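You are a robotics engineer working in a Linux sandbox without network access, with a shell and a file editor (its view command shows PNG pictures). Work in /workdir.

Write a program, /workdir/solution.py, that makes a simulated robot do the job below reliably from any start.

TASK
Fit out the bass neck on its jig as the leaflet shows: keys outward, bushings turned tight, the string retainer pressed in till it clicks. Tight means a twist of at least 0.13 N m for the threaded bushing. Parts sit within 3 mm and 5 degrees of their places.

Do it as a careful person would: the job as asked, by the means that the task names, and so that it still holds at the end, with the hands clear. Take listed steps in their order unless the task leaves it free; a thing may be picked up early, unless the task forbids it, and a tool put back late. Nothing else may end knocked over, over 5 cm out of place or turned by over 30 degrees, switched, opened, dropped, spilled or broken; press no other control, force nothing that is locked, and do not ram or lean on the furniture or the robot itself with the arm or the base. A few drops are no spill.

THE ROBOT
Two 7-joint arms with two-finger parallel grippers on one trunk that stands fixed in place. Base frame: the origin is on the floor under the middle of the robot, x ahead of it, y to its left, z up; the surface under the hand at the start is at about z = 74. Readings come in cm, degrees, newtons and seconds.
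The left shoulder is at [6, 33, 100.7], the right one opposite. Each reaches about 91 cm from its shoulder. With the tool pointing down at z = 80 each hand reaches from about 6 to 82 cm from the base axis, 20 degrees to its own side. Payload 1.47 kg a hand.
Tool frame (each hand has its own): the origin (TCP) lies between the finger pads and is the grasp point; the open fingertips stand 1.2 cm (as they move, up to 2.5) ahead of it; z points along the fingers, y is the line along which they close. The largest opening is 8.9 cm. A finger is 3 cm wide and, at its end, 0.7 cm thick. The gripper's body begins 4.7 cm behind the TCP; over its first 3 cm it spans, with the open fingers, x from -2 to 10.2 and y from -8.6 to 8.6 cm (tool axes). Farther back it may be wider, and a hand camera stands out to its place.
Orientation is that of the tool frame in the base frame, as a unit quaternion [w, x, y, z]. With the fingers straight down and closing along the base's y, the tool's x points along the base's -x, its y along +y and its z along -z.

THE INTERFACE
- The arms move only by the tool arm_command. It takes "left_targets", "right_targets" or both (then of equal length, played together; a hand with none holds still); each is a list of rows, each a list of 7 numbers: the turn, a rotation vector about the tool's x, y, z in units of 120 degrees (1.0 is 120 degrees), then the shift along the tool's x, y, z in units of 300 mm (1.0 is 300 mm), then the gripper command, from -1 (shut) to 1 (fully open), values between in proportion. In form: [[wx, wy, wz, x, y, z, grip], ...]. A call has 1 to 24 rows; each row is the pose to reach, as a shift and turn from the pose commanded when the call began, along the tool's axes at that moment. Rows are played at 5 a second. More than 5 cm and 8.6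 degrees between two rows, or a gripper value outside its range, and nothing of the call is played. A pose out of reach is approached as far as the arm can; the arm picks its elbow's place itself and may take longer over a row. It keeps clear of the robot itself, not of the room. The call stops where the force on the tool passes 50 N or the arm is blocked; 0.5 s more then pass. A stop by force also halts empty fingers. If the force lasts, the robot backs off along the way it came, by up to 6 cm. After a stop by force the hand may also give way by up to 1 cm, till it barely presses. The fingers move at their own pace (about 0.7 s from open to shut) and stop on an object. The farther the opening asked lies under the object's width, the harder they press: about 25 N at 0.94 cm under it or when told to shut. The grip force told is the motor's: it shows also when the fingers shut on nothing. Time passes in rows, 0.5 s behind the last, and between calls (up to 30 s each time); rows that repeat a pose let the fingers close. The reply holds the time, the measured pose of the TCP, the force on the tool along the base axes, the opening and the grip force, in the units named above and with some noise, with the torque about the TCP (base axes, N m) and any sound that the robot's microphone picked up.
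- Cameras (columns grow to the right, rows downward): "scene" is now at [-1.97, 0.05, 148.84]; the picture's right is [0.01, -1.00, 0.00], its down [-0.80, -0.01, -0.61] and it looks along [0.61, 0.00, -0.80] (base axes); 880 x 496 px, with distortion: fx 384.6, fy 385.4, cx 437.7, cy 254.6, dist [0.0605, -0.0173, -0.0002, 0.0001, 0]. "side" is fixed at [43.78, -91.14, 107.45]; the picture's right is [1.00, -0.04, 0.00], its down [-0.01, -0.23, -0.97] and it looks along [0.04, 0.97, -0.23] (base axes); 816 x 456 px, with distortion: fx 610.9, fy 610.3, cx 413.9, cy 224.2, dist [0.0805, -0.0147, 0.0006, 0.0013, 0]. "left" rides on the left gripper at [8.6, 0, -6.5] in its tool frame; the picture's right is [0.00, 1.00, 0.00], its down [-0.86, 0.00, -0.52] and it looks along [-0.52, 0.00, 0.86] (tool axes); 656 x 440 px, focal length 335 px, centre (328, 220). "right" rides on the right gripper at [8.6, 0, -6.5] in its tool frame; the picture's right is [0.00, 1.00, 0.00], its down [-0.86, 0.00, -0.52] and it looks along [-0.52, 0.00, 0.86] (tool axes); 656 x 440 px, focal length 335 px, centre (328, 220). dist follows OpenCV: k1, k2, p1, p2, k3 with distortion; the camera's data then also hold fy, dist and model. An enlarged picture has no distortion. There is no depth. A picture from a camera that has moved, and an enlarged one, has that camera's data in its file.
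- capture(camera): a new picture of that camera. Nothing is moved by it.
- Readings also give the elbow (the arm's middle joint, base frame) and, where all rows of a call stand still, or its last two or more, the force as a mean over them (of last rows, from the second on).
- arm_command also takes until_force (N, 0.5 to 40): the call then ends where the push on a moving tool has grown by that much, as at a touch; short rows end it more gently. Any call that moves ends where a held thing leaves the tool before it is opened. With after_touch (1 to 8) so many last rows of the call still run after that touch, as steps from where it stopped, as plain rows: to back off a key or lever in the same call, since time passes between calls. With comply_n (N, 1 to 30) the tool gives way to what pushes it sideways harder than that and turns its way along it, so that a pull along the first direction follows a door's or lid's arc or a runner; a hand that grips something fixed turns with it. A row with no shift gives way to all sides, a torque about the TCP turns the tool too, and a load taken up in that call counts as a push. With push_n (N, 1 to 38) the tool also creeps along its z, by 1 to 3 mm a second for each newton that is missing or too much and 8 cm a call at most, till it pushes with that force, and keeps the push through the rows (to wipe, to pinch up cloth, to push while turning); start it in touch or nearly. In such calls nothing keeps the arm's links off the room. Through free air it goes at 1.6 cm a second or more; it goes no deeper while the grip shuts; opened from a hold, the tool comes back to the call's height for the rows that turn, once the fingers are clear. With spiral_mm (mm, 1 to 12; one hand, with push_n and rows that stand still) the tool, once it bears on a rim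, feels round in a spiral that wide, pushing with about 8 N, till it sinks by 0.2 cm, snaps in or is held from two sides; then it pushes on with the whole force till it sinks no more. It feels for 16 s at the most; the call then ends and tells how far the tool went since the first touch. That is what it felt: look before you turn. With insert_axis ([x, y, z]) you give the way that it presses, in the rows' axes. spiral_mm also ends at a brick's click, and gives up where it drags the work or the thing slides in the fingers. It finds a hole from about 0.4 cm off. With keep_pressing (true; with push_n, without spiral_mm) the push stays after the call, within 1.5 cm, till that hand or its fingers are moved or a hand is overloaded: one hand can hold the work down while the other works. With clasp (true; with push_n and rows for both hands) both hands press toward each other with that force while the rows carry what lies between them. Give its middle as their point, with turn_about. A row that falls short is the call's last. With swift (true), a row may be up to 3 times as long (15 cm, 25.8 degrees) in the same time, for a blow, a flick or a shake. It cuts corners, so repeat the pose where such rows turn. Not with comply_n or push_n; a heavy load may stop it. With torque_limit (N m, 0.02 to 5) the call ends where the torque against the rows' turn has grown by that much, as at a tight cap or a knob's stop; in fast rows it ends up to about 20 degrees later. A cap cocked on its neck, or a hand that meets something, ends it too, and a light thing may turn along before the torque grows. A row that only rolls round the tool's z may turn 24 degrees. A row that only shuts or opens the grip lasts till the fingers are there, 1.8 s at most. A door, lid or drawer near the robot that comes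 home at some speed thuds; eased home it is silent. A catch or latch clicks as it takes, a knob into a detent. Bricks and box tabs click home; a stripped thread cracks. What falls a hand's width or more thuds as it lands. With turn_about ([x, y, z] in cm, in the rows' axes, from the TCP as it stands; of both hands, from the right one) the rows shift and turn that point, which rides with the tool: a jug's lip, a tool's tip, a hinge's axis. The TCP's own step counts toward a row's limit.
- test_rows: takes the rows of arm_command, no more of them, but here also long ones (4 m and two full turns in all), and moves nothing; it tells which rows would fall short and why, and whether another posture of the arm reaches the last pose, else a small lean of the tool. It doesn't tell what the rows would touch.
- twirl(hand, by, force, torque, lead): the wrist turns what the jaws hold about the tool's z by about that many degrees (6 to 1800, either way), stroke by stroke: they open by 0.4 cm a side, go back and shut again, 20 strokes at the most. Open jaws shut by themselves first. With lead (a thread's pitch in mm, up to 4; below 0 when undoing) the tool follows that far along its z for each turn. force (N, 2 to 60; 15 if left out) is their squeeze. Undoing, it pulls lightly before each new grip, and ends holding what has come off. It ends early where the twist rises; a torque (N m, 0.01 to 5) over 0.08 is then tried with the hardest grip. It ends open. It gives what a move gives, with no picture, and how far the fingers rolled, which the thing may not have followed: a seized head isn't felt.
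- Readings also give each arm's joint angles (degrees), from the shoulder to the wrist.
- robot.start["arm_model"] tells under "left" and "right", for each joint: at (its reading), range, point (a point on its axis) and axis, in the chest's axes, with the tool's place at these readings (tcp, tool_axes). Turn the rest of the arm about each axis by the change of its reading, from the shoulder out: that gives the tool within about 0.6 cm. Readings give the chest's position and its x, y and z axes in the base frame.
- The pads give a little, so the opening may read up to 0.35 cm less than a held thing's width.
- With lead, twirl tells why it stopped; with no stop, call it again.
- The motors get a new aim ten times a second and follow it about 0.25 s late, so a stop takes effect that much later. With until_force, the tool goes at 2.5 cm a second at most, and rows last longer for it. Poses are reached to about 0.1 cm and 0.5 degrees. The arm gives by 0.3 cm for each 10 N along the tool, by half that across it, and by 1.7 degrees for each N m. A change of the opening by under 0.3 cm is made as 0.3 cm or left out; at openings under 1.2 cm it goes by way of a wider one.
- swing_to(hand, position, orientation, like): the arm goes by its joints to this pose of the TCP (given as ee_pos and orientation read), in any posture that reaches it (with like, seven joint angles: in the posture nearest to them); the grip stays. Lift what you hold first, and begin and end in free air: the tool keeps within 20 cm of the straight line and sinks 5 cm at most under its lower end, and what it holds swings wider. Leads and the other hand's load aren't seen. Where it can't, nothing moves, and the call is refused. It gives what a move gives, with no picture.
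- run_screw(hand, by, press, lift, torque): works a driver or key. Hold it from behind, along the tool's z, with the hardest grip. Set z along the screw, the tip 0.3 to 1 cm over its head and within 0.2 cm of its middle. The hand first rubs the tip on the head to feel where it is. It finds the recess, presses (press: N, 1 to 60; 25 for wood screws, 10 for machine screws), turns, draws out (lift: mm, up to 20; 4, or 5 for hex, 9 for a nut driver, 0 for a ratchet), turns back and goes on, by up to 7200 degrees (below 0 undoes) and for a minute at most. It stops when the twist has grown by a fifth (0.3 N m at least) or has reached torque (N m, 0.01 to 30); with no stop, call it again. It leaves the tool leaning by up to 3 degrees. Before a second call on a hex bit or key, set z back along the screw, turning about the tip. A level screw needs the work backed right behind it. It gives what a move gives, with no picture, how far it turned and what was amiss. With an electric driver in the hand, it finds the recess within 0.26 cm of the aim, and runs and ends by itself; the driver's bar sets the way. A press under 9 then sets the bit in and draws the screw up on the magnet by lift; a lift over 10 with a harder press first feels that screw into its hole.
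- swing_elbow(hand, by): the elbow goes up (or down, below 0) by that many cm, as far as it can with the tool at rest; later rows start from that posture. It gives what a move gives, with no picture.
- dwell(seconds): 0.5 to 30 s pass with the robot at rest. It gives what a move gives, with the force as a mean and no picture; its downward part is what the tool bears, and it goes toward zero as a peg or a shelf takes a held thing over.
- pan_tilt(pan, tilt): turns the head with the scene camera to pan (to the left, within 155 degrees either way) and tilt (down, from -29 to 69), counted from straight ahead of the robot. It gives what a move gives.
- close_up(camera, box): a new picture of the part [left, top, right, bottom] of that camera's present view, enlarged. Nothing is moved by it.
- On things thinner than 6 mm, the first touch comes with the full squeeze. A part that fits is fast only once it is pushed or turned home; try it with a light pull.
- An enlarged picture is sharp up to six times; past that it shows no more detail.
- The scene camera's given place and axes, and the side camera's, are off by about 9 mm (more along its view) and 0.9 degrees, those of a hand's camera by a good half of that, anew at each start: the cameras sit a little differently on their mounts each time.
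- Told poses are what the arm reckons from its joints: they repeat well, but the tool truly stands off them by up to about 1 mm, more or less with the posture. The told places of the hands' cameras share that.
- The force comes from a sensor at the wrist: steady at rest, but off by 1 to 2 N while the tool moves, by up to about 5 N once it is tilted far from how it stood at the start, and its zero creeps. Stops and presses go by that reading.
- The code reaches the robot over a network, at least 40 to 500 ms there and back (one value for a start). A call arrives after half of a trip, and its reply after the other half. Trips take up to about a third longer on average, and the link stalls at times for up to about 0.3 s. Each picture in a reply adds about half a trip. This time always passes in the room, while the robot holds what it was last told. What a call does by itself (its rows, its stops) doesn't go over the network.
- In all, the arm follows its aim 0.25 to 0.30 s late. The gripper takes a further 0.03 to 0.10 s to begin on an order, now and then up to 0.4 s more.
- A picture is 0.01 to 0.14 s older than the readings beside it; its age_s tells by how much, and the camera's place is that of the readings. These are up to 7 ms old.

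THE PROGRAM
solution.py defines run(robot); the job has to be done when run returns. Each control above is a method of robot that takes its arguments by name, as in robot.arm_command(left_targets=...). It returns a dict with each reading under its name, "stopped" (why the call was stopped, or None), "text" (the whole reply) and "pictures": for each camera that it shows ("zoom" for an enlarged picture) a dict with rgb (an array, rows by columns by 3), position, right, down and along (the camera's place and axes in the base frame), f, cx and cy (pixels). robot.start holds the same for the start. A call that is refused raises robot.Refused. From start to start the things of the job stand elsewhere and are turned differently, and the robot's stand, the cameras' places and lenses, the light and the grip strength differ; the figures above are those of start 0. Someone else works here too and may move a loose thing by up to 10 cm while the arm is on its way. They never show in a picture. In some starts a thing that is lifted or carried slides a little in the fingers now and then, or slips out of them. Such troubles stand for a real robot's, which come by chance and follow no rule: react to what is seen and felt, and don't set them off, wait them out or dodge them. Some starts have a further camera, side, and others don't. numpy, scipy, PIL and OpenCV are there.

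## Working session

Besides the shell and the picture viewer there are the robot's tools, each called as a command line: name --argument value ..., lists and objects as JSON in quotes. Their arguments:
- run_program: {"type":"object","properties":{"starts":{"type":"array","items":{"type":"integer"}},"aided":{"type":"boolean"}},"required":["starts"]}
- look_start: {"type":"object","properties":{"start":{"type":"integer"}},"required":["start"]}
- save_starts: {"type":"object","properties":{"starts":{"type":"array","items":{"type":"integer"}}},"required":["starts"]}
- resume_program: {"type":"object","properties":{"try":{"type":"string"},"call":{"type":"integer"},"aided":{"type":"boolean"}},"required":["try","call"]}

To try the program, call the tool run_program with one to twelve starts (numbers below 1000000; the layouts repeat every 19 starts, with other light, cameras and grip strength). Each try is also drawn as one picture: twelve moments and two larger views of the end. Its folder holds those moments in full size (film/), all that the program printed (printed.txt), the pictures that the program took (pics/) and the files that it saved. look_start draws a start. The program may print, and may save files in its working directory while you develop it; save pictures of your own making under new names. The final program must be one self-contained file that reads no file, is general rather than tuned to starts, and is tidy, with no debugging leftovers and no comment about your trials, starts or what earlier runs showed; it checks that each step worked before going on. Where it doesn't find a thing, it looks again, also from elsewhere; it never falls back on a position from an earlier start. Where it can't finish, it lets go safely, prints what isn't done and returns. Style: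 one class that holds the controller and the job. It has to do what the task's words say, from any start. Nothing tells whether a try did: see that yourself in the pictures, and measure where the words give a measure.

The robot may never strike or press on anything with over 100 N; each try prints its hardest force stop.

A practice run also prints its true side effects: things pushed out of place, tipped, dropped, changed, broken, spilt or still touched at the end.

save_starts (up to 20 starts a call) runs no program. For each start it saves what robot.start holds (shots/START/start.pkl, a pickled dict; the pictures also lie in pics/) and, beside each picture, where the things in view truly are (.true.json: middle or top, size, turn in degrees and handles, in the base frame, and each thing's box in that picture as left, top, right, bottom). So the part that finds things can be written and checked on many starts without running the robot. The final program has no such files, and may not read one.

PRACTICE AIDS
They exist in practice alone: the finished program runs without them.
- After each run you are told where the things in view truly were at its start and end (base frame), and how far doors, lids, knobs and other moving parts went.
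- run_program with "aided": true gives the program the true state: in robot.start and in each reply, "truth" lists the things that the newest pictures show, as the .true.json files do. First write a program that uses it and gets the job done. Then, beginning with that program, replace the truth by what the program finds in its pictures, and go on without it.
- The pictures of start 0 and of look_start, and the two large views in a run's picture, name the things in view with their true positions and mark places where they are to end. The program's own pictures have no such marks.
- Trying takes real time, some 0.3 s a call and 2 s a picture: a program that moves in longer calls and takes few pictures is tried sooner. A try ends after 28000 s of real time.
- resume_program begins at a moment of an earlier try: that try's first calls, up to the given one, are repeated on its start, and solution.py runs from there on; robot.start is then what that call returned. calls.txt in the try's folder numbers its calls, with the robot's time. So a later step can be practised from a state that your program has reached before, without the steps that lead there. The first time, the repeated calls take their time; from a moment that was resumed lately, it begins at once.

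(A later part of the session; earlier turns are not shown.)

View /tmp/a.png

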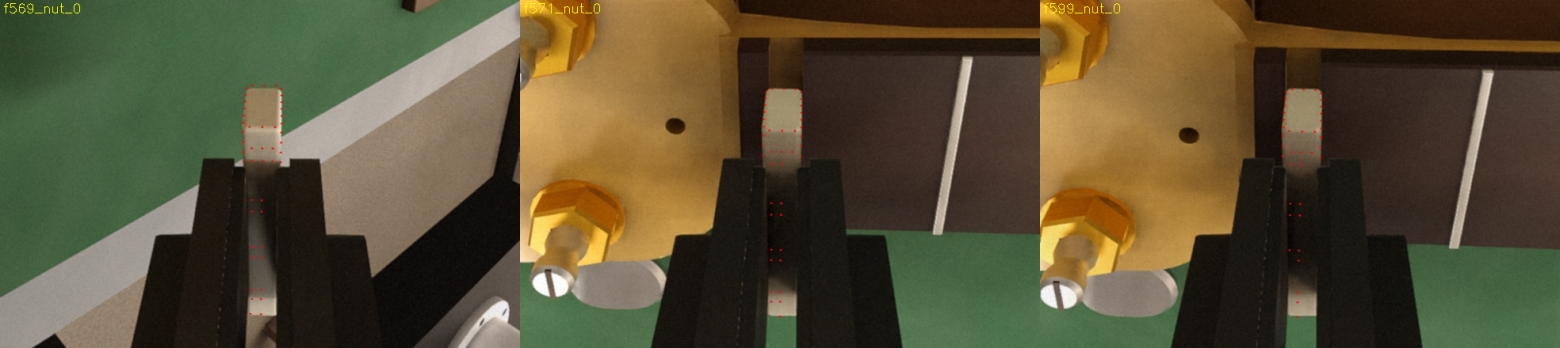

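```bash
cd /workdir && ls && wc -l src/*.py && cat build.sh
```

```text
base.py
build.sh
dev
kin.py
lg
lib.py
mont.py
off.py
pics
pl.pkl
pr.pkl
pr2.pkl
runs
shots
solution.py
src
src_v1
start0
   99 src/a_geometry.py
  194 src/b_shapes.py
  280 src/c_vision.py
   89 src/c_zgrasps.py
  195 src/d_motion.py
  112 src/e_finding.py
  339 src/f_handling.py
  150 src/g_job.py
 1458 total
#!/bin/sh
# build.sh [dev files]: solution.py = src/*.py + the dev files given
cd /workdir; cat src/*.py "$@" > solution.py; cat src/*.py > lib.py; python3 -c "import solution"
```

```bash
cd /workdir && cat src/a_geometry.py src/b_shapes.py
```

```text
"""Fit out a bass neck on its jig: machine heads, neck, bushings, nut and string retainer.

Lengths are in cm, angles in degrees, and poses are 4 x 4 matrices. Every part has a small edge
model. The hand cameras are calibrated on the jig, parts are found by matching their models to
the pictures, and each part is measured again in the fingers before it is put in.
"""
from collections import Counter
from contextlib import suppress
from functools import partial
from itertools import islice, product
from types import SimpleNamespace

import cv2
import numpy as np
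from numpy.linalg import inv, norm
from scipy import fft
from scipy.optimize import least_squares
from scipy.spatial import ConvexHull, KDTree
from scipy.spatial.transform import Rotation

TABLE = 74.0
HANDS = ("left", "right")
SIDE = {"left": 1, "right": -1}
OTHER = {"left": "right", "right": "left"}
SHOULDER = {hand: np.array([6, 33 * SIDE[hand], 100.7]) for hand in HANDS}
KEEP_OFF = 10.0  # the least level distance of a wrist or hand camera from the other shoulder
WIDE_OPEN = 8.88
TRIES = 10  # how often a step is begun before it is given up
FREE_AIR = 14.0  # the TCP's height over the table at which the fingers clear all the work
TWIST = 0.19  # the twist in N m at which a bushing counts as tight, with a margin over the 0.13 asked for
SWAY = 0.08  # how far the tool may truly stand off its told place
GIVE = 0.03  # how far the arm gives along the tool for each newton


# ---------------------------------------------------------------------------------- poses

def pose(x=0.0, y=0.0, z=0.0, yaw=0.0, pitch=0.0, roll=0.0):
    result = np.eye(4)
    result[:3, :3] = Rotation.from_euler("ZYX", [yaw, pitch, roll], degrees=True).as_matrix()
    result[:3, 3] = x, y, z
    return result


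def step(vector):
    """The pose given by a shift and a rotation vector."""
    result = np.eye(4)
    result[:3, :3] = cv2.Rodrigues(np.radians(np.asarray(vector[3:], float)))[0]
    result[:3, 3] = vector[:3]
    return result


def between(a, b):
    """The shift and rotation vector that lead from pose a to pose b, in the axes of a."""
    change = inv(a) @ b
    return np.r_[change[:3, 3], Rotation.from_matrix(change[:3, :3]).as_rotvec(degrees=True)]


def apply(frame, points):
    return np.asarray(points, float) @ frame[:3, :3].T + frame[:3, 3]


def moved(frame, x=0.0, y=0.0, z=0.0):
    """The pose shifted along the base axes."""
    result = frame.copy()
    result[:3, 3] += x, y, z
    return result


def at_height(frame, z):
    return moved(frame, z=z - frame[2, 3])


def downward(x, y, z, yaw):
    """A tool pose with the fingers down; at yaw 0 the camera is on the robot's side."""
    return pose(x, y, z, yaw, pitch=180)


def yaw_of(frame):
    return np.degrees(np.arctan2(-frame[0, 1], frame[1, 1]))


def tilt_of(frame):
    """How far a thing's z is off the vertical."""
    return angle(frame[:3, 2], [0, 0, 1])


def wrap(angle, period=360):
    return (angle + period / 2) % period - period / 2


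def angle(a, b):
    return np.degrees(np.arccos(np.clip(np.dot(a, b) / norm(a) / norm(b), -1, 1)))


def apart(a, b):
    """The level distance of two poses."""
    return norm(a[:2, 3] - b[:2, 3])


# --------------------------------------------------------------------------------- shapes

def circle(radius, x=0.0, y=0.0, count=24):
    turn = np.arange(count) * 2 * np.pi / count
    return np.c_[x + radius * np.sin(turn), y + radius * np.cos(turn)]


def hexagon(across_flats):
    return circle(across_flats / np.sqrt(3), count=6)


def rectangle(length, width, x=0.0, y=0.0):
    return np.array([[-1, -1], [1, -1], [1, 1], [-1, 1]]) * [length / 2, width / 2] + [x, y]


def level(outline, *heights):
    """The corners of an outline at each of the heights."""
    return np.vstack([np.c_[outline, np.full(len(outline), z)] for z in heights])


def make_shape(solids, loops=(), lines=(), spacing=0.25, creases=True):
    """Sample the edges of convex solids, and of loops and lines drawn on their top faces."""
    edges = []
    for corners in solids:
        hull = ConvexHull(corners)
        for face, neighbours in enumerate(hull.neighbors):
            for corner, other in enumerate(neighbours):
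                normals = hull.equations[[face, other], :3]
                if face < other and angle(*normals) > 2:
                    edges.append((*corners[np.delete(hull.simplices[face], corner)], *normals))
    up = np.array([0.0, 0.0, 1.0])
    for loop in loops:
        edges += [(a, b, up, up) for a, b in zip(loop, np.roll(loop, -1, axis=0))]
    for line in lines:
        edges += [(a, b, up, up) for a, b in zip(line[:-1], line[1:])]
    samples = []
    for a, b, first, second in edges:
        a, b = np.array(a, float), np.array(b, float)
        count = int(np.ceil(norm(b - a) / spacing))
        crisp = creases and not 1 < angle(first, second) < 35
        samples += [(*(a + (b - a) * (i + 0.5) / count), *(b - a) / norm(b - a), *first, *second,
                     crisp, norm(b - a) / count) for i in range(count)]
    samples = np.array(samples)
    planes = [np.unique(ConvexHull(corners).equations.round(4), axis=0) for corners in solids]
    return SimpleNamespace(points=samples[:, 0:3], tangents=samples[:, 3:6], planes=planes,
                           normals=samples[:, 6:12].reshape(-1, 2, 3), crisp=samples[:, 12] > 0,
                           lengths=samples[:, 13], solids=solids, corners=np.vstack(solids))


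# The jig and the neck have their origin amid the four pockets or holes, with x toward the heel.
POSTS = [(-2.5, 2.5), (2.5, 2.5), (-2.5, -2.5), (2.5, -2.5)]
PLATE_TOP, POCKET_FLOOR = 1.7, 1.2
BODY_TOP, POST_TOP, BARREL = 1.4, 4.88, 0.79
HEADSTOCK_TOP, SLOT_FLOOR, FRETBOARD_TOP = 1.41, 1.48, 2.12
NECK_SEAT = POCKET_FLOOR + BODY_TOP
RETAINER_HOLE, NUT_SLOT, NECK_BALANCE, CRADLE = 4.91, 7.22, 17.3, 39.0


def jig_shape():
    solids = [level(rectangle(11.97, 9.18), 0, PLATE_TOP), level(rectangle(37.2, 7.54, 24.4), 0, 1.2),
              level(rectangle(3.96, 6.3, CRADLE), 1.2, NECK_SEAT),
              *(level(rectangle(3.96, 0.7, CRADLE, y), 1.2, 3.45) for y in (-3.43, 3.43))]
    pockets = [level(rectangle(3.08, 2.48, x, y), PLATE_TOP) for x, y in POSTS]
    screws = [level(circle(0.33, x, y, 12), 1.3) for x in (7.9, 42.02) for y in (-2.78, 2.78)]
    return make_shape(solids, pockets + screws, spacing=0.4)


def neck_shape():
    frets = 7.58 + 53.32 * (1 - 2 ** (-np.arange(19) / 12))
    fretboard = np.array([(7.56, -2.19), (43, -2.74), (43, 2.74), (7.56, 2.19)])
    half = np.array([(-6.4, 2.4), (-6.35, 2.8), (-6.05, 3.22), (-4.6, 4.06), (-3.7, 4.31), (3.6, 4.08),
                     (4.4, 3.86), (5, 3.38), (6, 2.3)])
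    solids = [level(np.r_[half, half * [1, -1]], 0, 1.38), level(fretboard, 1.45, FRETBOARD_TOP),
              level(rectangle(0.54, 4.38, 6.62), 1.45, FRETBOARD_TOP)]
    holes = [level(circle(0.74, x, y, 20), HEADSTOCK_TOP) for x, y in POSTS]
    holes.append(level(circle(0.21, RETAINER_HOLE, 0, 10), HEADSTOCK_TOP))
    dots = [level(circle(0.325, frets[n - 1:n + 1].mean(), y, 10), FRETBOARD_TOP)
            for n, y in ((3, 0), (5, 0), (7, 0), (9, 0), (12, -0.9), (12, 0.9), (15, 0), (17, 0))]
    wires = [[(x + side, -1.9, 2.17), (x + side, 1.9, 2.17)] for x in frets[1:] for side in (-0.105, 0.105)]
    return make_shape(solids, holes + dots, wires, spacing=0.5)


def head_shape():
    """A machine head: origin under the post, key along -y."""
    turn = np.arange(28) * 2 * np.pi / 28
    radius = 1.207 - 0.065 * np.cos(2 * turn) - 0.064 * np.cos(3 * turn)
    face, rim = (np.c_[r * np.sin(turn), -4.189 - r * np.cos(turn)] for r in (radius, radius + 0.167))
    body = np.r_[level(rectangle(2.98, 2.39), 0.15), level(rectangle(2.93, 2.35), 1.37)]
    cap = np.r_[level(circle(0.453), 4.758), level(circle(0.358), POST_TOP)]
    shaft = level(circle(0.298, 0, 0.975, 16), -3.3, -1.0)[:, [0, 2, 1]]
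    key = np.r_[level(face, 0.72, 1.226), level(rim, 0.97, 1.032)]
    slot = [[(x, -0.3, POST_TOP), (x, 0.3, POST_TOP)] for x in (-0.06, 0.06)]
    return make_shape([body, level(circle(0.673), 1.0, 1.8), level(circle(0.45), 1.0, 4.76), cap, shaft, key],
                      lines=slot)


def bushing_shape():
    """A bushing: origin under the barrel, two flats facing x."""
    return make_shape([level(circle(0.652), 0, BARREL), level(circle(1.064), BARREL, 0.911),
                       np.r_[level(hexagon(1.716), 0.911, 1.495), level(hexagon(1.58), 1.6)]],
                      [level(hexagon(0.851), 1.6)], spacing=0.2)


def nut_shape():
    marks = [[(-0.25, y + side, 1.2), (0.25, y + side, 1.2)]
             for y in (-1.65, -0.55, 0.55, 1.65) for side in (-0.13, 0.13)]
    return make_shape([level(rectangle(0.6, 4.4), 0, 1.2)], lines=marks, spacing=0.2)


def retainer_shape():
    """The string retainer: origin in the middle of its head, pin along -z."""
    return make_shape([np.r_[level(circle(0.8), -0.35, 0.3), level(circle(0.7), -0.4, 0.4)],
                       level(circle(0.5), -0.7, -0.4),
                       np.r_[level(circle(0.2, count=12), -1.5, -0.7), level(circle(0.12, count=12), -1.6)]],
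                      spacing=0.12, creases=False)


SHAPES = {"jig": jig_shape(), "neck": neck_shape(), "head": head_shape(), "bushing": bushing_shape(),
          "nut": nut_shape(), "retainer": retainer_shape(),
          "board": make_shape([level(rectangle(21, 4), 0, 0.8)], spacing=0.5)}
WORK_AREA = np.array([(-29, -20.5, 0), (51, 25, 0)])  # the bench round the jig, in the jig's axes


def settled(kind, frame):
    """The pose raised or lowered so that the thing lies on the table."""
    lowest = apply(frame, SHAPES[kind].corners)[:, 2].min() if tilt_of(frame) > 1 else frame[2, 3]
    return moved(frame, z=TABLE - lowest)


def loose_kind(kind, count, least, turn, symmetry, span, usual=((0, 0),), fallen=(), propped=(), tint=None):
    """What the search needs to know of a kind of thing.

    These are: how many there are, the least score of a match, the step of the turns to try, the turn
    that leaves it looking the same, the height of a close picture, the (pitch, roll) of the ways that it
    lies as a rule, after a fall and propped on something, and the mix of log colours that marks it out.
    """
    usual, fallen, propped = ([settled(kind, pose(pitch=pitch, roll=roll)) for pitch, roll in ways]
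                              for ways in (usual, fallen, propped))
    return SimpleNamespace(count=count, least=least, turn=turn, symmetry=symmetry, span=span, usual=usual,
                           restings=usual + fallen, ways=usual + fallen + propped, tint=tint)


LOOSE = {"neck": loose_kind("neck", 1, 0.45, 3, 360, 20),
         "board": loose_kind("board", 1, 0.7, 3, 180, 20),
         "head": loose_kind("head", 4, 0.4, 5, 360, 12,
                            fallen=[(90, 0), (-90, 0), (106, 0), (-106, 0), (0, -90), (0, -102), (0, 140)],
                            propped=[(20, 0), (-20, 0), (0, 20), (0, -20)]),
         "bushing": loose_kind("bushing", 4, 0.4, 10, 60, 5, fallen=[(110, 0), (180, 0), (63, 0)], tint=(0.7, 0.3, -1)),
         "nut": loose_kind("nut", 1, 0.36, 5, 180, 6, fallen=[(90, 0), (180, 0)], tint=(0, 0, 1)),
         "retainer": loose_kind("retainer", 1, 0.33, 10, 10, 5, [(90, 0), (180, 0), (62, 0)], tint=(0, -1.3, 0))}
LEVELS = (0, 1.4, 4.3)  # the heights of the table, the jig and the fitted neck


def points_of(thing):
    return apply(thing.pose, SHAPES[thing.kind].points)


def off_table(kind, frame):
    """How far the thing's lowest point is over the table; zero where it rests on the table."""
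    gap = frame[2, 3] - settled(kind, frame)[2, 3]
    return gap if gap > 0.3 else 0.0


def head_seat(x, y):
    return pose(x, y, POCKET_FLOOR, 0 if y < 0 else 180)


def seated_heads(jig):
    """Points on the four machine heads as they are to sit in the jig."""
    return np.vstack([apply(jig @ head_seat(x, y), SHAPES["head"].points) for x, y in POSTS])


CAMERA_MOUNT = pose(8.63, 0, -6.48, pitch=-31.15) @ pose(yaw=90)


def tip_ahead(opening):
    """How far the fingertips stand ahead of the TCP."""
    return np.interp(opening, [0, 1.07, 2.2, 3.6, 5.28, 7.08, 8.87], [2.45, 2.5, 2.48, 2.39, 2.2, 1.79, 1.2])


def hand_boxes(opening):
    """The hand as boxes (low corner, high corner) in the tool frame, the fingers first."""
    tip, inner = tip_ahead(opening), opening / 2
    boxes = []
    for half, thickness, near, far in ((1.5, 0.75, 0, 3.5), (0.9, 1.4, 0.75, 3.5), (1.5, 3, 3.5, 5), (1.5, 4.2, 5, 8)):
        boxes += [[(-half, inner, tip - far), (half, inner + thickness, tip - near)],
                  [(-half, -inner - thickness, tip - far), (half, -inner, tip - near)]]
    return np.array(boxes + [[(-2, -5, -12), (10.5, 5, -4.7)]])


def box_planes(low, high):
    return np.c_[np.r_[np.eye(3), -np.eye(3)], np.r_[-np.asarray(high), low]]
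```

```bash
cd /workdir && cat src/c_vision.py src/c_zgrasps.py
```

```text
# --------------------------------------------------------------------------------- vision

def project(view, points):
    """Pixels of points given in the camera's axes."""
    return view.f * points[..., :2] / np.maximum(points[..., 2:], 0.5) + view.centre


def screened(points, eye, solids, margin):
    """Which points lie in or behind convex solids, grown by the margin, as seen from the eye."""
    hidden = np.zeros(len(points), bool)
    for planes in solids:
        outside = points @ planes[:, :3].T + planes[:, 3] - margin
        rate = (eye - points) @ planes[:, :3].T + 1e-9
        crossing = -outside / rate
        enter = np.where(rate < 0, crossing, 0).max(axis=1)
        hidden |= np.maximum(enter, 0) < np.where(rate > 0, crossing, 1).min(axis=1)
    return hidden


def outline_from(shape, eye):
    """Which edge samples show from the eye, given in the shape's axes."""
    facing = np.einsum("nkj,nj->nk", shape.normals, eye - shape.points) > 0
    shown = (facing[:, 0] != facing[:, 1]) | (facing.all(axis=1) & shape.crisp)
    shown[shown] = ~screened(shape.points[shown], eye, shape.planes, -0.02)
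    return shown


def in_sight(view, points, others=()):
    """Which points (base axes) lie in the picture, clear of the fingers and of other things."""
    pixels = project(view, apply(inv(view.camera), points))
    seen = (pixels > 6).all(axis=1) & (pixels < np.array(view.rgb.shape[1::-1]) - 6).all(axis=1)
    for frame, solids, margin in [(view.tool, view.fingers, 0.12), *others]:
        local = inv(frame)
        seen[seen] = ~screened(apply(local, points[seen]), apply(local, view.camera[:3, 3]), solids, margin)
    return seen


def find_edges(view, pixels, tangents, reach):
    """Search across each edge sample: the edge's offset, normal and strength, in pixels."""
    normals = tangents[:, ::-1] * [-1, 1]
    offsets = np.arange(-reach - 1.0, reach + 2.0)
    grid = (pixels[:, None, None] + normals[:, None, None] * offsets[:, None, None]
            + tangents[:, None, None] * np.array([-2.0, 0.0, 2.0])[:, None])
    grid = grid.astype(np.float32).reshape(len(pixels), -1, 2)
    profile = cv2.remap(view.soft, grid, None, cv2.INTER_LINEAR, borderMode=cv2.BORDER_REPLICATE)
    slope = norm(np.gradient(profile.reshape(len(pixels), -1, 3, 3).mean(axis=2), axis=1), axis=2)
    middle = slope[:, 1:-1]
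    peaks = middle * (middle >= slope[:, :-2]) * (middle >= slope[:, 2:])
    merit = np.sqrt(peaks) * np.exp(-(offsets[1:-1] / reach) ** 2)
    best, index = merit.argmax(axis=1) + 1, np.arange(len(pixels))
    before, peak, after = (slope[index, best + i] for i in (-1, 0, 1))
    fraction = np.clip(0.5 * (before - after) / (before - 2 * peak + after - 1e-9), -1, 1)
    strength = np.clip((peak - 0.08) / 0.25, 0, 1) * (merit.max(axis=1) > 0)
    return offsets[best] + fraction, normals, strength


def align(views, shape, placing, spread, reach, others=()):
    """Fit parameters to the edges in the views.

    placing(parameters, number) gives the shape's pose in the base frame as that view sees it, spread
    is each parameter's expected size and reach the farthest that an edge may be off, in cm. Returns
    the parameters, the length of the model's edges in sight and the share that the pictures bear out.
    """
    spread = np.asarray(spread, float)
    values = np.zeros(len(spread))
    for distance in [*np.geomspace(reach, 0.06, 6), 0.06]:
        errors, slopes, weights, lengths, scales = [], [], [], [], []
        for number, view in enumerate(views):
            frame = placing(values, number)
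            shown = outline_from(shape, apply(inv(frame), view.camera[:3, 3]))
            shown[shown] = in_sight(view, apply(frame, shape.points[shown]), others)
            if shown.sum() < 6:
                continue
            points, to_camera = shape.points[shown], inv(view.camera)
            pixels = project(view, apply(to_camera @ frame, points))
            tangents = project(view, apply(to_camera @ frame, points + 0.01 * shape.tangents[shown])) - pixels
            tangents /= norm(tangents, axis=1, keepdims=True) + 1e-9
            scale = view.f / np.median(apply(to_camera @ frame, points)[:, 2])
            search = int(max(2, round(distance * scale)))
            offsets, normals, strength = find_edges(view, pixels, tangents, search)
            shifted = [project(view, apply(to_camera @ placing(values + change, number), points)) - pixels
                       for change in 1e-2 * np.eye(len(values))]
            errors.append(offsets)
            slopes.append(100 * np.einsum("knj,nj->nk", np.array(shifted), normals))
            lengths.append(shape.lengths[shown])
            weights.append(strength * lengths[-1] / 0.25)
            scales.append(np.full(len(points), max(0.7, search / 4)))
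        if not errors:
            return values, 0.0, 0.0
        errors, slopes, weights, lengths, scales = map(np.concatenate, (errors, slopes, weights, lengths, scales))
        change = np.zeros(len(values))
        for _ in range(8):
            trust = weights / (scales ** 2 + (errors - slopes @ change) ** 2)
            change = np.linalg.solve(slopes.T @ (slopes * trust[:, None]) + np.diag(spread ** -2),
                                     slopes.T @ (trust * errors) - values / spread ** 2)
        values = values + change
    borne_out = 0.25 * np.sum(weights * (np.abs(errors - slopes @ change) < 2 * scales))
    return values, lengths.sum(), borne_out / lengths.sum()


ON_TABLE, ANYHOW = (1, 1, 0, 0, 0, 20), (1, 1, 1, 20, 20, 20)


def refine(views, kind, frame, spread=ON_TABLE, reach=0.3, others=(), axes=None, sway=0.0):
    """Fit a thing's pose to the views.

    The spread applies along the axes given, else the base's. Sway is how far each camera may stand
    off its told place. The fit's support is the share of the thing's edges that the pictures bear
    out; its evidence is the length of those edges less the length of the others.
    """
    free = np.flatnonzero(spread)
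    pivot = moved(np.eye(4), *frame[:3, 3]) if axes is None else axes
    rest = inv(pivot) @ frame

    def placing(values, number=None):
        vector = np.zeros(6)
        vector[free] = values[:len(free)]
        placed = pivot @ step(vector) @ rest
        if not sway or number is None:
            return placed
        return moved(placed, *views[number].camera[:3, :2] @ values[len(free):].reshape(-1, 2)[number])

    sizes = [*np.asarray(spread)[free], *([sway] * 2 * len(views) if sway else [])]
    values, length, support = align(views, SHAPES[kind], placing, sizes, reach, others)
    return SimpleNamespace(pose=placing(values), support=support, evidence=length * (2 * support - 1))


def best_fit(views, kind, starts, *arguments, **options):
    return max((refine(views, kind, start, *arguments, **options) for start in starts), key=lambda fit: fit.evidence)


def overhead(view, low, size, z, pitch):
    """The view redrawn on a level grid (rows along x, columns along y), and where it is valid."""
    x, y = np.meshgrid(low[0] + pitch * np.arange(size[0]), low[1] + pitch * np.arange(size[1]), indexing="ij")
    points = np.dstack([x, y, np.full_like(x, z)])
    local = apply(inv(view.camera), points)
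    soft = cv2.GaussianBlur(view.soft, (0, 0), 0.3 * pitch * view.f / np.median(local[..., 2]))
    image = cv2.remap(soft, project(view, local).astype(np.float32), None, cv2.INTER_LINEAR,
                      borderMode=cv2.BORDER_REPLICATE)
    coarse = points[::4, ::4]
    valid = in_sight(view, coarse.reshape(-1, 3)).reshape(coarse.shape[:2]).astype(np.float32)
    valid = cv2.resize(cv2.erode(valid, np.ones((3, 3))), size[::-1])
    return image, valid * (local[..., 2] / norm(local, axis=2)) ** 2 / norm(local, axis=2)


def edge_field(views, low, size, z, pitch):
    """Edge directions on a level grid as complex numbers at twice the angle, averaged over views."""
    total, weight = np.zeros(size, np.complex64), np.full(size, 1e-4, np.float32)
    for view in views:
        image, valid = overhead(view, low, size, z, pitch)
        slope = cv2.Sobel(image, -1, 0, 1, scale=1 / 8) + 1j * cv2.Sobel(image, -1, 1, 0, scale=1 / 8)
        field = (slope ** 2).sum(axis=2)
        total += valid * field / (np.abs(field) + 0.04)
        weight += valid
    field = total / weight
    return cv2.GaussianBlur(field.real, (0, 0), 0.7) + 1j * cv2.GaussianBlur(field.imag, (0, 0), 0.7)


def spot_field(views, low, size, z, pitch, tint):
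    """How far small spots stand out from their surroundings in a mix of the log colours, 0 to 1."""
    total, weight = np.zeros(size), np.full(size, 1e-4)
    disc = cv2.getStructuringElement(cv2.MORPH_ELLIPSE, (int(3 / pitch) | 1,) * 2)
    for view in views:
        image, valid = overhead(view, low, size, z, pitch)
        total += valid * np.tanh(4 * cv2.morphologyEx(np.log(image + 1) @ tint, cv2.MORPH_TOPHAT, disc)) ** 2
        weight += valid
    return total / weight


def spot_template(corners, size, pitch):
    """Plus over the solids' footprint and minus in a band round it, with the origin at cell 0."""
    inside = np.zeros(size, np.uint8)
    for solid in corners:
        cells = (solid[:, 1::-1] / pitch + np.array(size[::-1]) // 2) * 16
        cv2.fillConvexPoly(inside, cv2.convexHull(cells.astype(np.int32)), 1, shift=4)
    distance = cv2.distanceTransform(1 - inside, cv2.DIST_L2, 3) * pitch
    band = (distance > 0.15) & (distance < 0.8)
    return fft.ifftshift(inside / inside.sum() - band / band.sum())


def match(views, kind, resting, low, high, yaws, count, extent=12.0, pitch=0.125):
    """The best poses of a thing that rests in the given way, by correlating outline and tint."""
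    shape = SHAPES[kind]
    shown = outline_from(shape, apply(inv(resting), [0.1, 0.1, 500]))
    points, tangents = apply(resting, shape.points), shape.tangents @ resting[:3, :3].T
    shown &= (norm(points[:, :2], axis=1) < extent) & (np.abs(tangents[:, 2]) < 0.5)
    points, tangents, lengths = points[shown], tangents[shown], shape.lengths[shown]
    border = norm(points[:, :2], axis=1).max() + 1.5
    origin = np.asarray(low, float) - border
    size = tuple(fft.next_fast_len(int(n)) for n in (np.asarray(high) + border - origin) / pitch)
    layers = np.round(points[:, 2] / 0.4)
    layers = [layers == n for n in np.unique(layers) if lengths[layers == n].sum() > 0.06 * lengths.sum()]
    spectra = [fft.fft2(edge_field(views, origin, size, points[layer, 2].mean(), pitch)) for layer in layers]
    tint = LOOSE[kind].tint if kind in LOOSE else None
    if tint:
        spots = fft.fft2(spot_field(views, origin, size, points[:, 2].mean(), pitch, np.array(tint, float)))
    best, best_yaw = np.full(size, -1.0), np.zeros(size)
    for yaw in yaws:
        turn = np.exp(1j * np.radians(yaw))
        places = (points[:, 0] + 1j * points[:, 1]) * turn / pitch
        values = -((tangents[:, 0] + 1j * tangents[:, 1]) * turn) ** 2 * lengths / lengths.sum()
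        total = 0
        for layer, spectrum in zip(layers, spectra):
            template = np.zeros(size, np.complex64)
            cells = places[layer].real.round().astype(int), places[layer].imag.round().astype(int)
            np.add.at(template, cells, values[layer])
            total = total + spectrum * fft.fft2(template).conj()
        if tint:
            template = spot_template([apply(pose(yaw=yaw) @ resting, s) for s in shape.solids], size, pitch)
            total = (total + spots * fft.fft2(template).conj()) / 2
        score = fft.ifft2(total).real
        best_yaw[score > best], best = yaw, np.maximum(best, score)
    x, y = np.meshgrid(*(origin[i] + pitch * np.arange(size[i]) for i in range(2)), indexing="ij")
    best[(x < low[0]) | (x > high[0]) | (y < low[1]) | (y > high[1])] = -1
    found = []
    while len(found) < count and best.max() > 0:
        cell = np.unravel_index(best.argmax(), size)
        found.append((pose(x[cell], y[cell], 0, best_yaw[cell]) @ resting, best[cell]))
        best[np.hypot(x - x[cell], y - y[cell]) < 1.5] = -1
    return found


def candidates(views, kind, low, high, count, fallen=True, levels=(0,)):
    """Poses and scores of a loose thing, the best first: as it lies as a rule, or also after a fall."""
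    loose, found = LOOSE[kind], []
    for resting, z in product(loose.ways if fallen else loose.usual, levels):
        turns = range(0, loose.symmetry if tilt_of(resting) % 180 < 1 else 360, loose.turn)
        found += match(views, kind, moved(resting, z=z), low, high, turns, count)
    return sorted(found, key=lambda each: -each[1])


def fit_loosely(views, kind, starts, others):
    """The best fit of a thing that may lie in any way, from rough guesses."""
    return best_fit(views, kind, starts, ANYHOW, min(1.0, LOOSE[kind].span / 12), others, sway=SWAY)


def fit_anyhow(views, kind, guess, others):
    """Fit a thing that lies near a guessed pose in any way."""
    found = candidates(views[:1], kind, guess[:2, 3] - 3, guess[:2, 3] + 3, 1, levels=LEVELS)
    fit = fit_loosely(views, kind, [guess, *(frame for frame, _ in found)], others)
    radii = [norm(np.delete(SHAPES[kind].corners, axis, axis=1), axis=1).max() for axis in range(3)]
    nudges = np.diag([0.6, 0.6, 0.6, *np.minimum(70 / np.array(radii), [15, 15, 25])])
    for _ in range(4):
        starts = [fit.pose @ step(nudge) for nudge in (*nudges, *-nudges, (0, 0, 0, 0, 0, 0))]
        fit, before = fit_loosely(views, kind, starts, others), fit
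        if fit.support < before.support + 0.02:
            break
    return fit


def covers(thing, point, margin):
    """Whether a point lies within the margin of a thing's footprint."""
    outline = cv2.convexHull(apply(thing.pose, SHAPES[thing.kind].corners)[:, :2].astype(np.float32))
    return cv2.pointPolygonTest(outline, (float(point[0]), float(point[1])), True) > -margin


def calibrate(views, jig, along):
    """Fit a hand camera's mount and the jig's pose to views of the jig's part at x = along."""
    spread = np.array([0.5, 0.5, 0.5, 0.7, 0.7, 0.7, 2, 2, 3])
    marks = level(rectangle(6, 6, along), PLATE_TOP)

    def jig_at(values):
        return jig @ pose(along + values[6], values[7], 0, values[8]) @ pose(-along)

    def placing(values, view):
        return view.camera @ inv(view.tool @ CAMERA_MOUNT @ step(values[:6])) @ jig_at(values)

    def misfit(values):
        misses = [project(view, apply(inv(view.camera) @ placing(values, view), marks))
                  - project(view, apply(inv(view.camera) @ frame, marks)) for view, frame in zip(views, rough)]
        return np.r_[np.ravel(misses) / 4, values / spread]

    middle, yaws = apply(jig, [along, 0, 0])[:2], yaw_of(jig) + np.arange(-3, 4)
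    rough = [match([view], "jig", pose(-along, 0, TABLE), middle - 2.5, middle + 2.5, yaws, 1, 8)[0][0]
             for view in views]
    first = least_squares(misfit, np.zeros(9), loss="soft_l1").x
    values, _, support = align(views, SHAPES["jig"], lambda change, n: placing(first + change, views[n]), spread, 0.3)
    return CAMERA_MOUNT @ step((first + values)[:6]), jig_at(first + values), support


# --------------------------------------------------------------------------------- grasps

def pinches(use, point, width, yaws, leans=(0,), rolls=(0,), asides=(0,), depth=0.0, spares=(1.0, 0.5), cost=0.0):
    """Grasps in a thing's axes, for one use: to fit it, give it to the other hand, move it or drag it.

    The tool points down the thing's z. It is turned by a yaw, rolled about its x, leant about its
    closing line and shifted aside along its x. Its fingertips reach past the point by the depth; with
    no depth, their lowest corner stays level with it. Spare is the extra opening on the way there.
    """
    grasps = []
    for yaw, lean, roll in product(yaws, leans, rolls):
        dip = 0 if depth else 1.3 * abs(np.sin(np.radians(lean))) + width / 2 * abs(np.sin(np.radians(roll)))
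        turned = moved(downward(*point, yaw), z=dip) @ pose(roll=roll) @ pose(pitch=lean)
        grasps += [SimpleNamespace(use=use, width=width, opening=width + spare, cost=cost + abs(aside) - spare / 2,
                                   hold=moved(turned, *turned[:3, :3] @ [aside, 0, depth - tip_ahead(width)]))
                   for aside, spare in product(asides, spares)]
    return grasps


ROUND, FLATS, STEEP, SHIFTS = range(0, 360, 15), range(30, 390, 60), (-60, -45, -30, 30, 45, 60), (0, -1, 1)
GRASPS = {
    "neck": [*(grasp for off in (0, -1.5, 1.5, -3, 3)
               for grasp in pinches("fit", (NECK_BALANCE + off, 0, 0.25), 4.8, (0, 180), (0, -15, 15, 30, 40),
                                    range(-16, 17, 4), spares=(2, 1), cost=abs(off))),
             *pinches("move", (NECK_BALANCE, 0, 1.35), 4.8, (0, 180), cost=3),
             *(grasp for use, along in (("drag heel", 25), ("drag heel", 31), ("drag headstock", 10))
               for grasp in pinches(use, (along, 0, FRETBOARD_TOP), 0, (90, 270), (15, 30, 45), spares=[0]))],
    "head": [*(grasp for yaw in ROUND for grasp in pinches("fit", (0, 0, 2.4), 0.9, [yaw], (0, -20, 20), spares=[1.4],
                                                           cost=abs(wrap(yaw - 90)) / 90)),
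             *(grasp for depth in (0.65, 0.35)
               for grasp in pinches("move", (0, 0, 3.25), 0.9, ROUND, STEEP, depth=depth, spares=[1.4], cost=-depth)),
             *pinches("move", (0, 0, 2.2), 0.9, ROUND, STEEP, asides=SHIFTS, spares=[1.4], cost=1),
             *pinches("move", (0, 0, 0.7), 2.96, (90, 270), ROUND, asides=SHIFTS, depth=0.4, cost=1),
             *pinches("move", (0, -4.19, 0.97), 0.5, ROUND, [0], (-90, 90), depth=0.7, spares=[1.4], cost=2)],
    "bushing": [*pinches("fit", (0, 0, 1.0), 1.7, FLATS),
                *pinches("give", (0, 0, -0.88), 1.3, ROUND, [-90], depth=0.4),
                *pinches("give", (0, 0, 0.62), 1.3, ROUND, [180]),
                *pinches("move", (0, 0, 1.0), 1.7, FLATS, asides=(-0.8, 0.8)),
                *pinches("move", (0, 0, 0.85), 2.13, ROUND, ROUND, asides=SHIFTS, depth=0.35, cost=1),
                *pinches("move", (0, 0, 0.8), 1.6, ROUND, [0], (-110, -90, -66, 66, 90, 110), SHIFTS, 0.4, [1.2], 3)],
    "nut": [*pinches("fit", (0, 0, 0.75), 0.6, (90, 270), spares=(1.2, 0.7)),
            *pinches("give", (0, 0, 0.6), 4.4, (0, 180), (-90, 180), depth=0.15),
            *pinches("move", (0, 0, 0.75), 0.6, (90, 270), asides=(-1.5, 1.5), spares=(1.2, 0.7)),
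            *pinches("move", (0, 0, 0.45), 0.6, (90, 270), [180], asides=(0, -1.5, 1.5), spares=(1.2, 0.7)),
            *pinches("move", (0, 0, 0.6), 1.2, (90, 270), [0], (-90, 90), (0, -1.5, 1.5), depth=0.15),
            *pinches("move", (0, 0, 0.6), 4.4, (0, 180), (0, -90, 90, 180), asides=SHIFTS, depth=0.15, cost=1)],
    "retainer": [*pinches("fit", (0, 0, -0.14), 1.6, ROUND),
                 *pinches("give", (0, 0, -2.35), 0.4, ROUND, [-90], depth=0.5, spares=(1.2, 0.7)),
                 *pinches("give", (0, 0, -0.85), 0.4, ROUND, [180], spares=[1.0]),
                 *pinches("give", (0, 0, -1.1), 0.4, ROUND, [180], asides=SHIFTS, spares=[1.0], cost=0.5),
                 *pinches("move", (0, 0, 0), 1.6, ROUND, ROUND, asides=SHIFTS, depth=0.4, cost=1),
                 *pinches("move", (0, 0, -0.6), 2.0, ROUND, [0], (-90, 90), SHIFTS, depth=0.5, cost=4)]}


def slant(tool):
    """What it costs that a tool does not point straight down; endless where it leans too far."""
    lean, roll = np.degrees(np.arccos(np.clip(-tool[2, 2], -1, 1))), np.degrees(np.arcsin(min(1, abs(tool[2, 1]))))
    return lean / 15 + roll / 4 if lean < 63 and roll < 30 else np.inf


def box_corners(boxes):
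    return np.array([(box[i, 0], box[j, 1], box[k, 2]) for box in boxes for i, j, k in np.ndindex(2, 2, 2)])


def clearance(tool, opening, points, floor):
    """The least distance from the hand to the points; zero where it meets the floor that it works on."""
    boxes = hand_boxes(opening)
    if apply(tool, box_corners(boxes))[:, 2].min() < floor + 0.1:
        return 0.0
    local = apply(inv(tool), points[norm(points[:, :2] - tool[:2, 3], axis=1) < 14])
    return norm(np.maximum(boxes[:, :1] - local, local - boxes[:, 1:]).clip(0), axis=2).min(initial=9)


def way_out(points, obstacles):
    """The least level shift that frees a thing's points from under the obstacles' points."""
    tree = KDTree(obstacles[obstacles[:, 2] > points[:, 2].min() + 1.3, :2])
    shifts = np.vstack([(0, 0), *(circle(radius, count=12) for radius in (0.7, 1.4, 2.1, 2.8))])
    return max(shifts, key=lambda shift: min(tree.query(points[:, :2] + shift)[0].min(), 0.5) - 0.05 * norm(shift))


def headroom(load, obstacles, margin):
    """How far the load's points must be raised to pass over the obstacles' points by the margin."""
    low, high = load[:, :2].min(axis=0) - 1, load[:, :2].max(axis=0) + 1
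    obstacles = obstacles[((obstacles[:, :2] > low) & (obstacles[:, :2] < high)).all(axis=1)]
    pairs = KDTree(load[:, :2]).sparse_distance_matrix(KDTree(obstacles[:, :2]), 1.0, output_type="ndarray")
    overlap = obstacles[pairs["j"], 2] - load[pairs["i"], 2]
    return max(0, overlap.max(initial=-9) + margin, TABLE + PLATE_TOP + 0.6 - load[:, 2].min())
```

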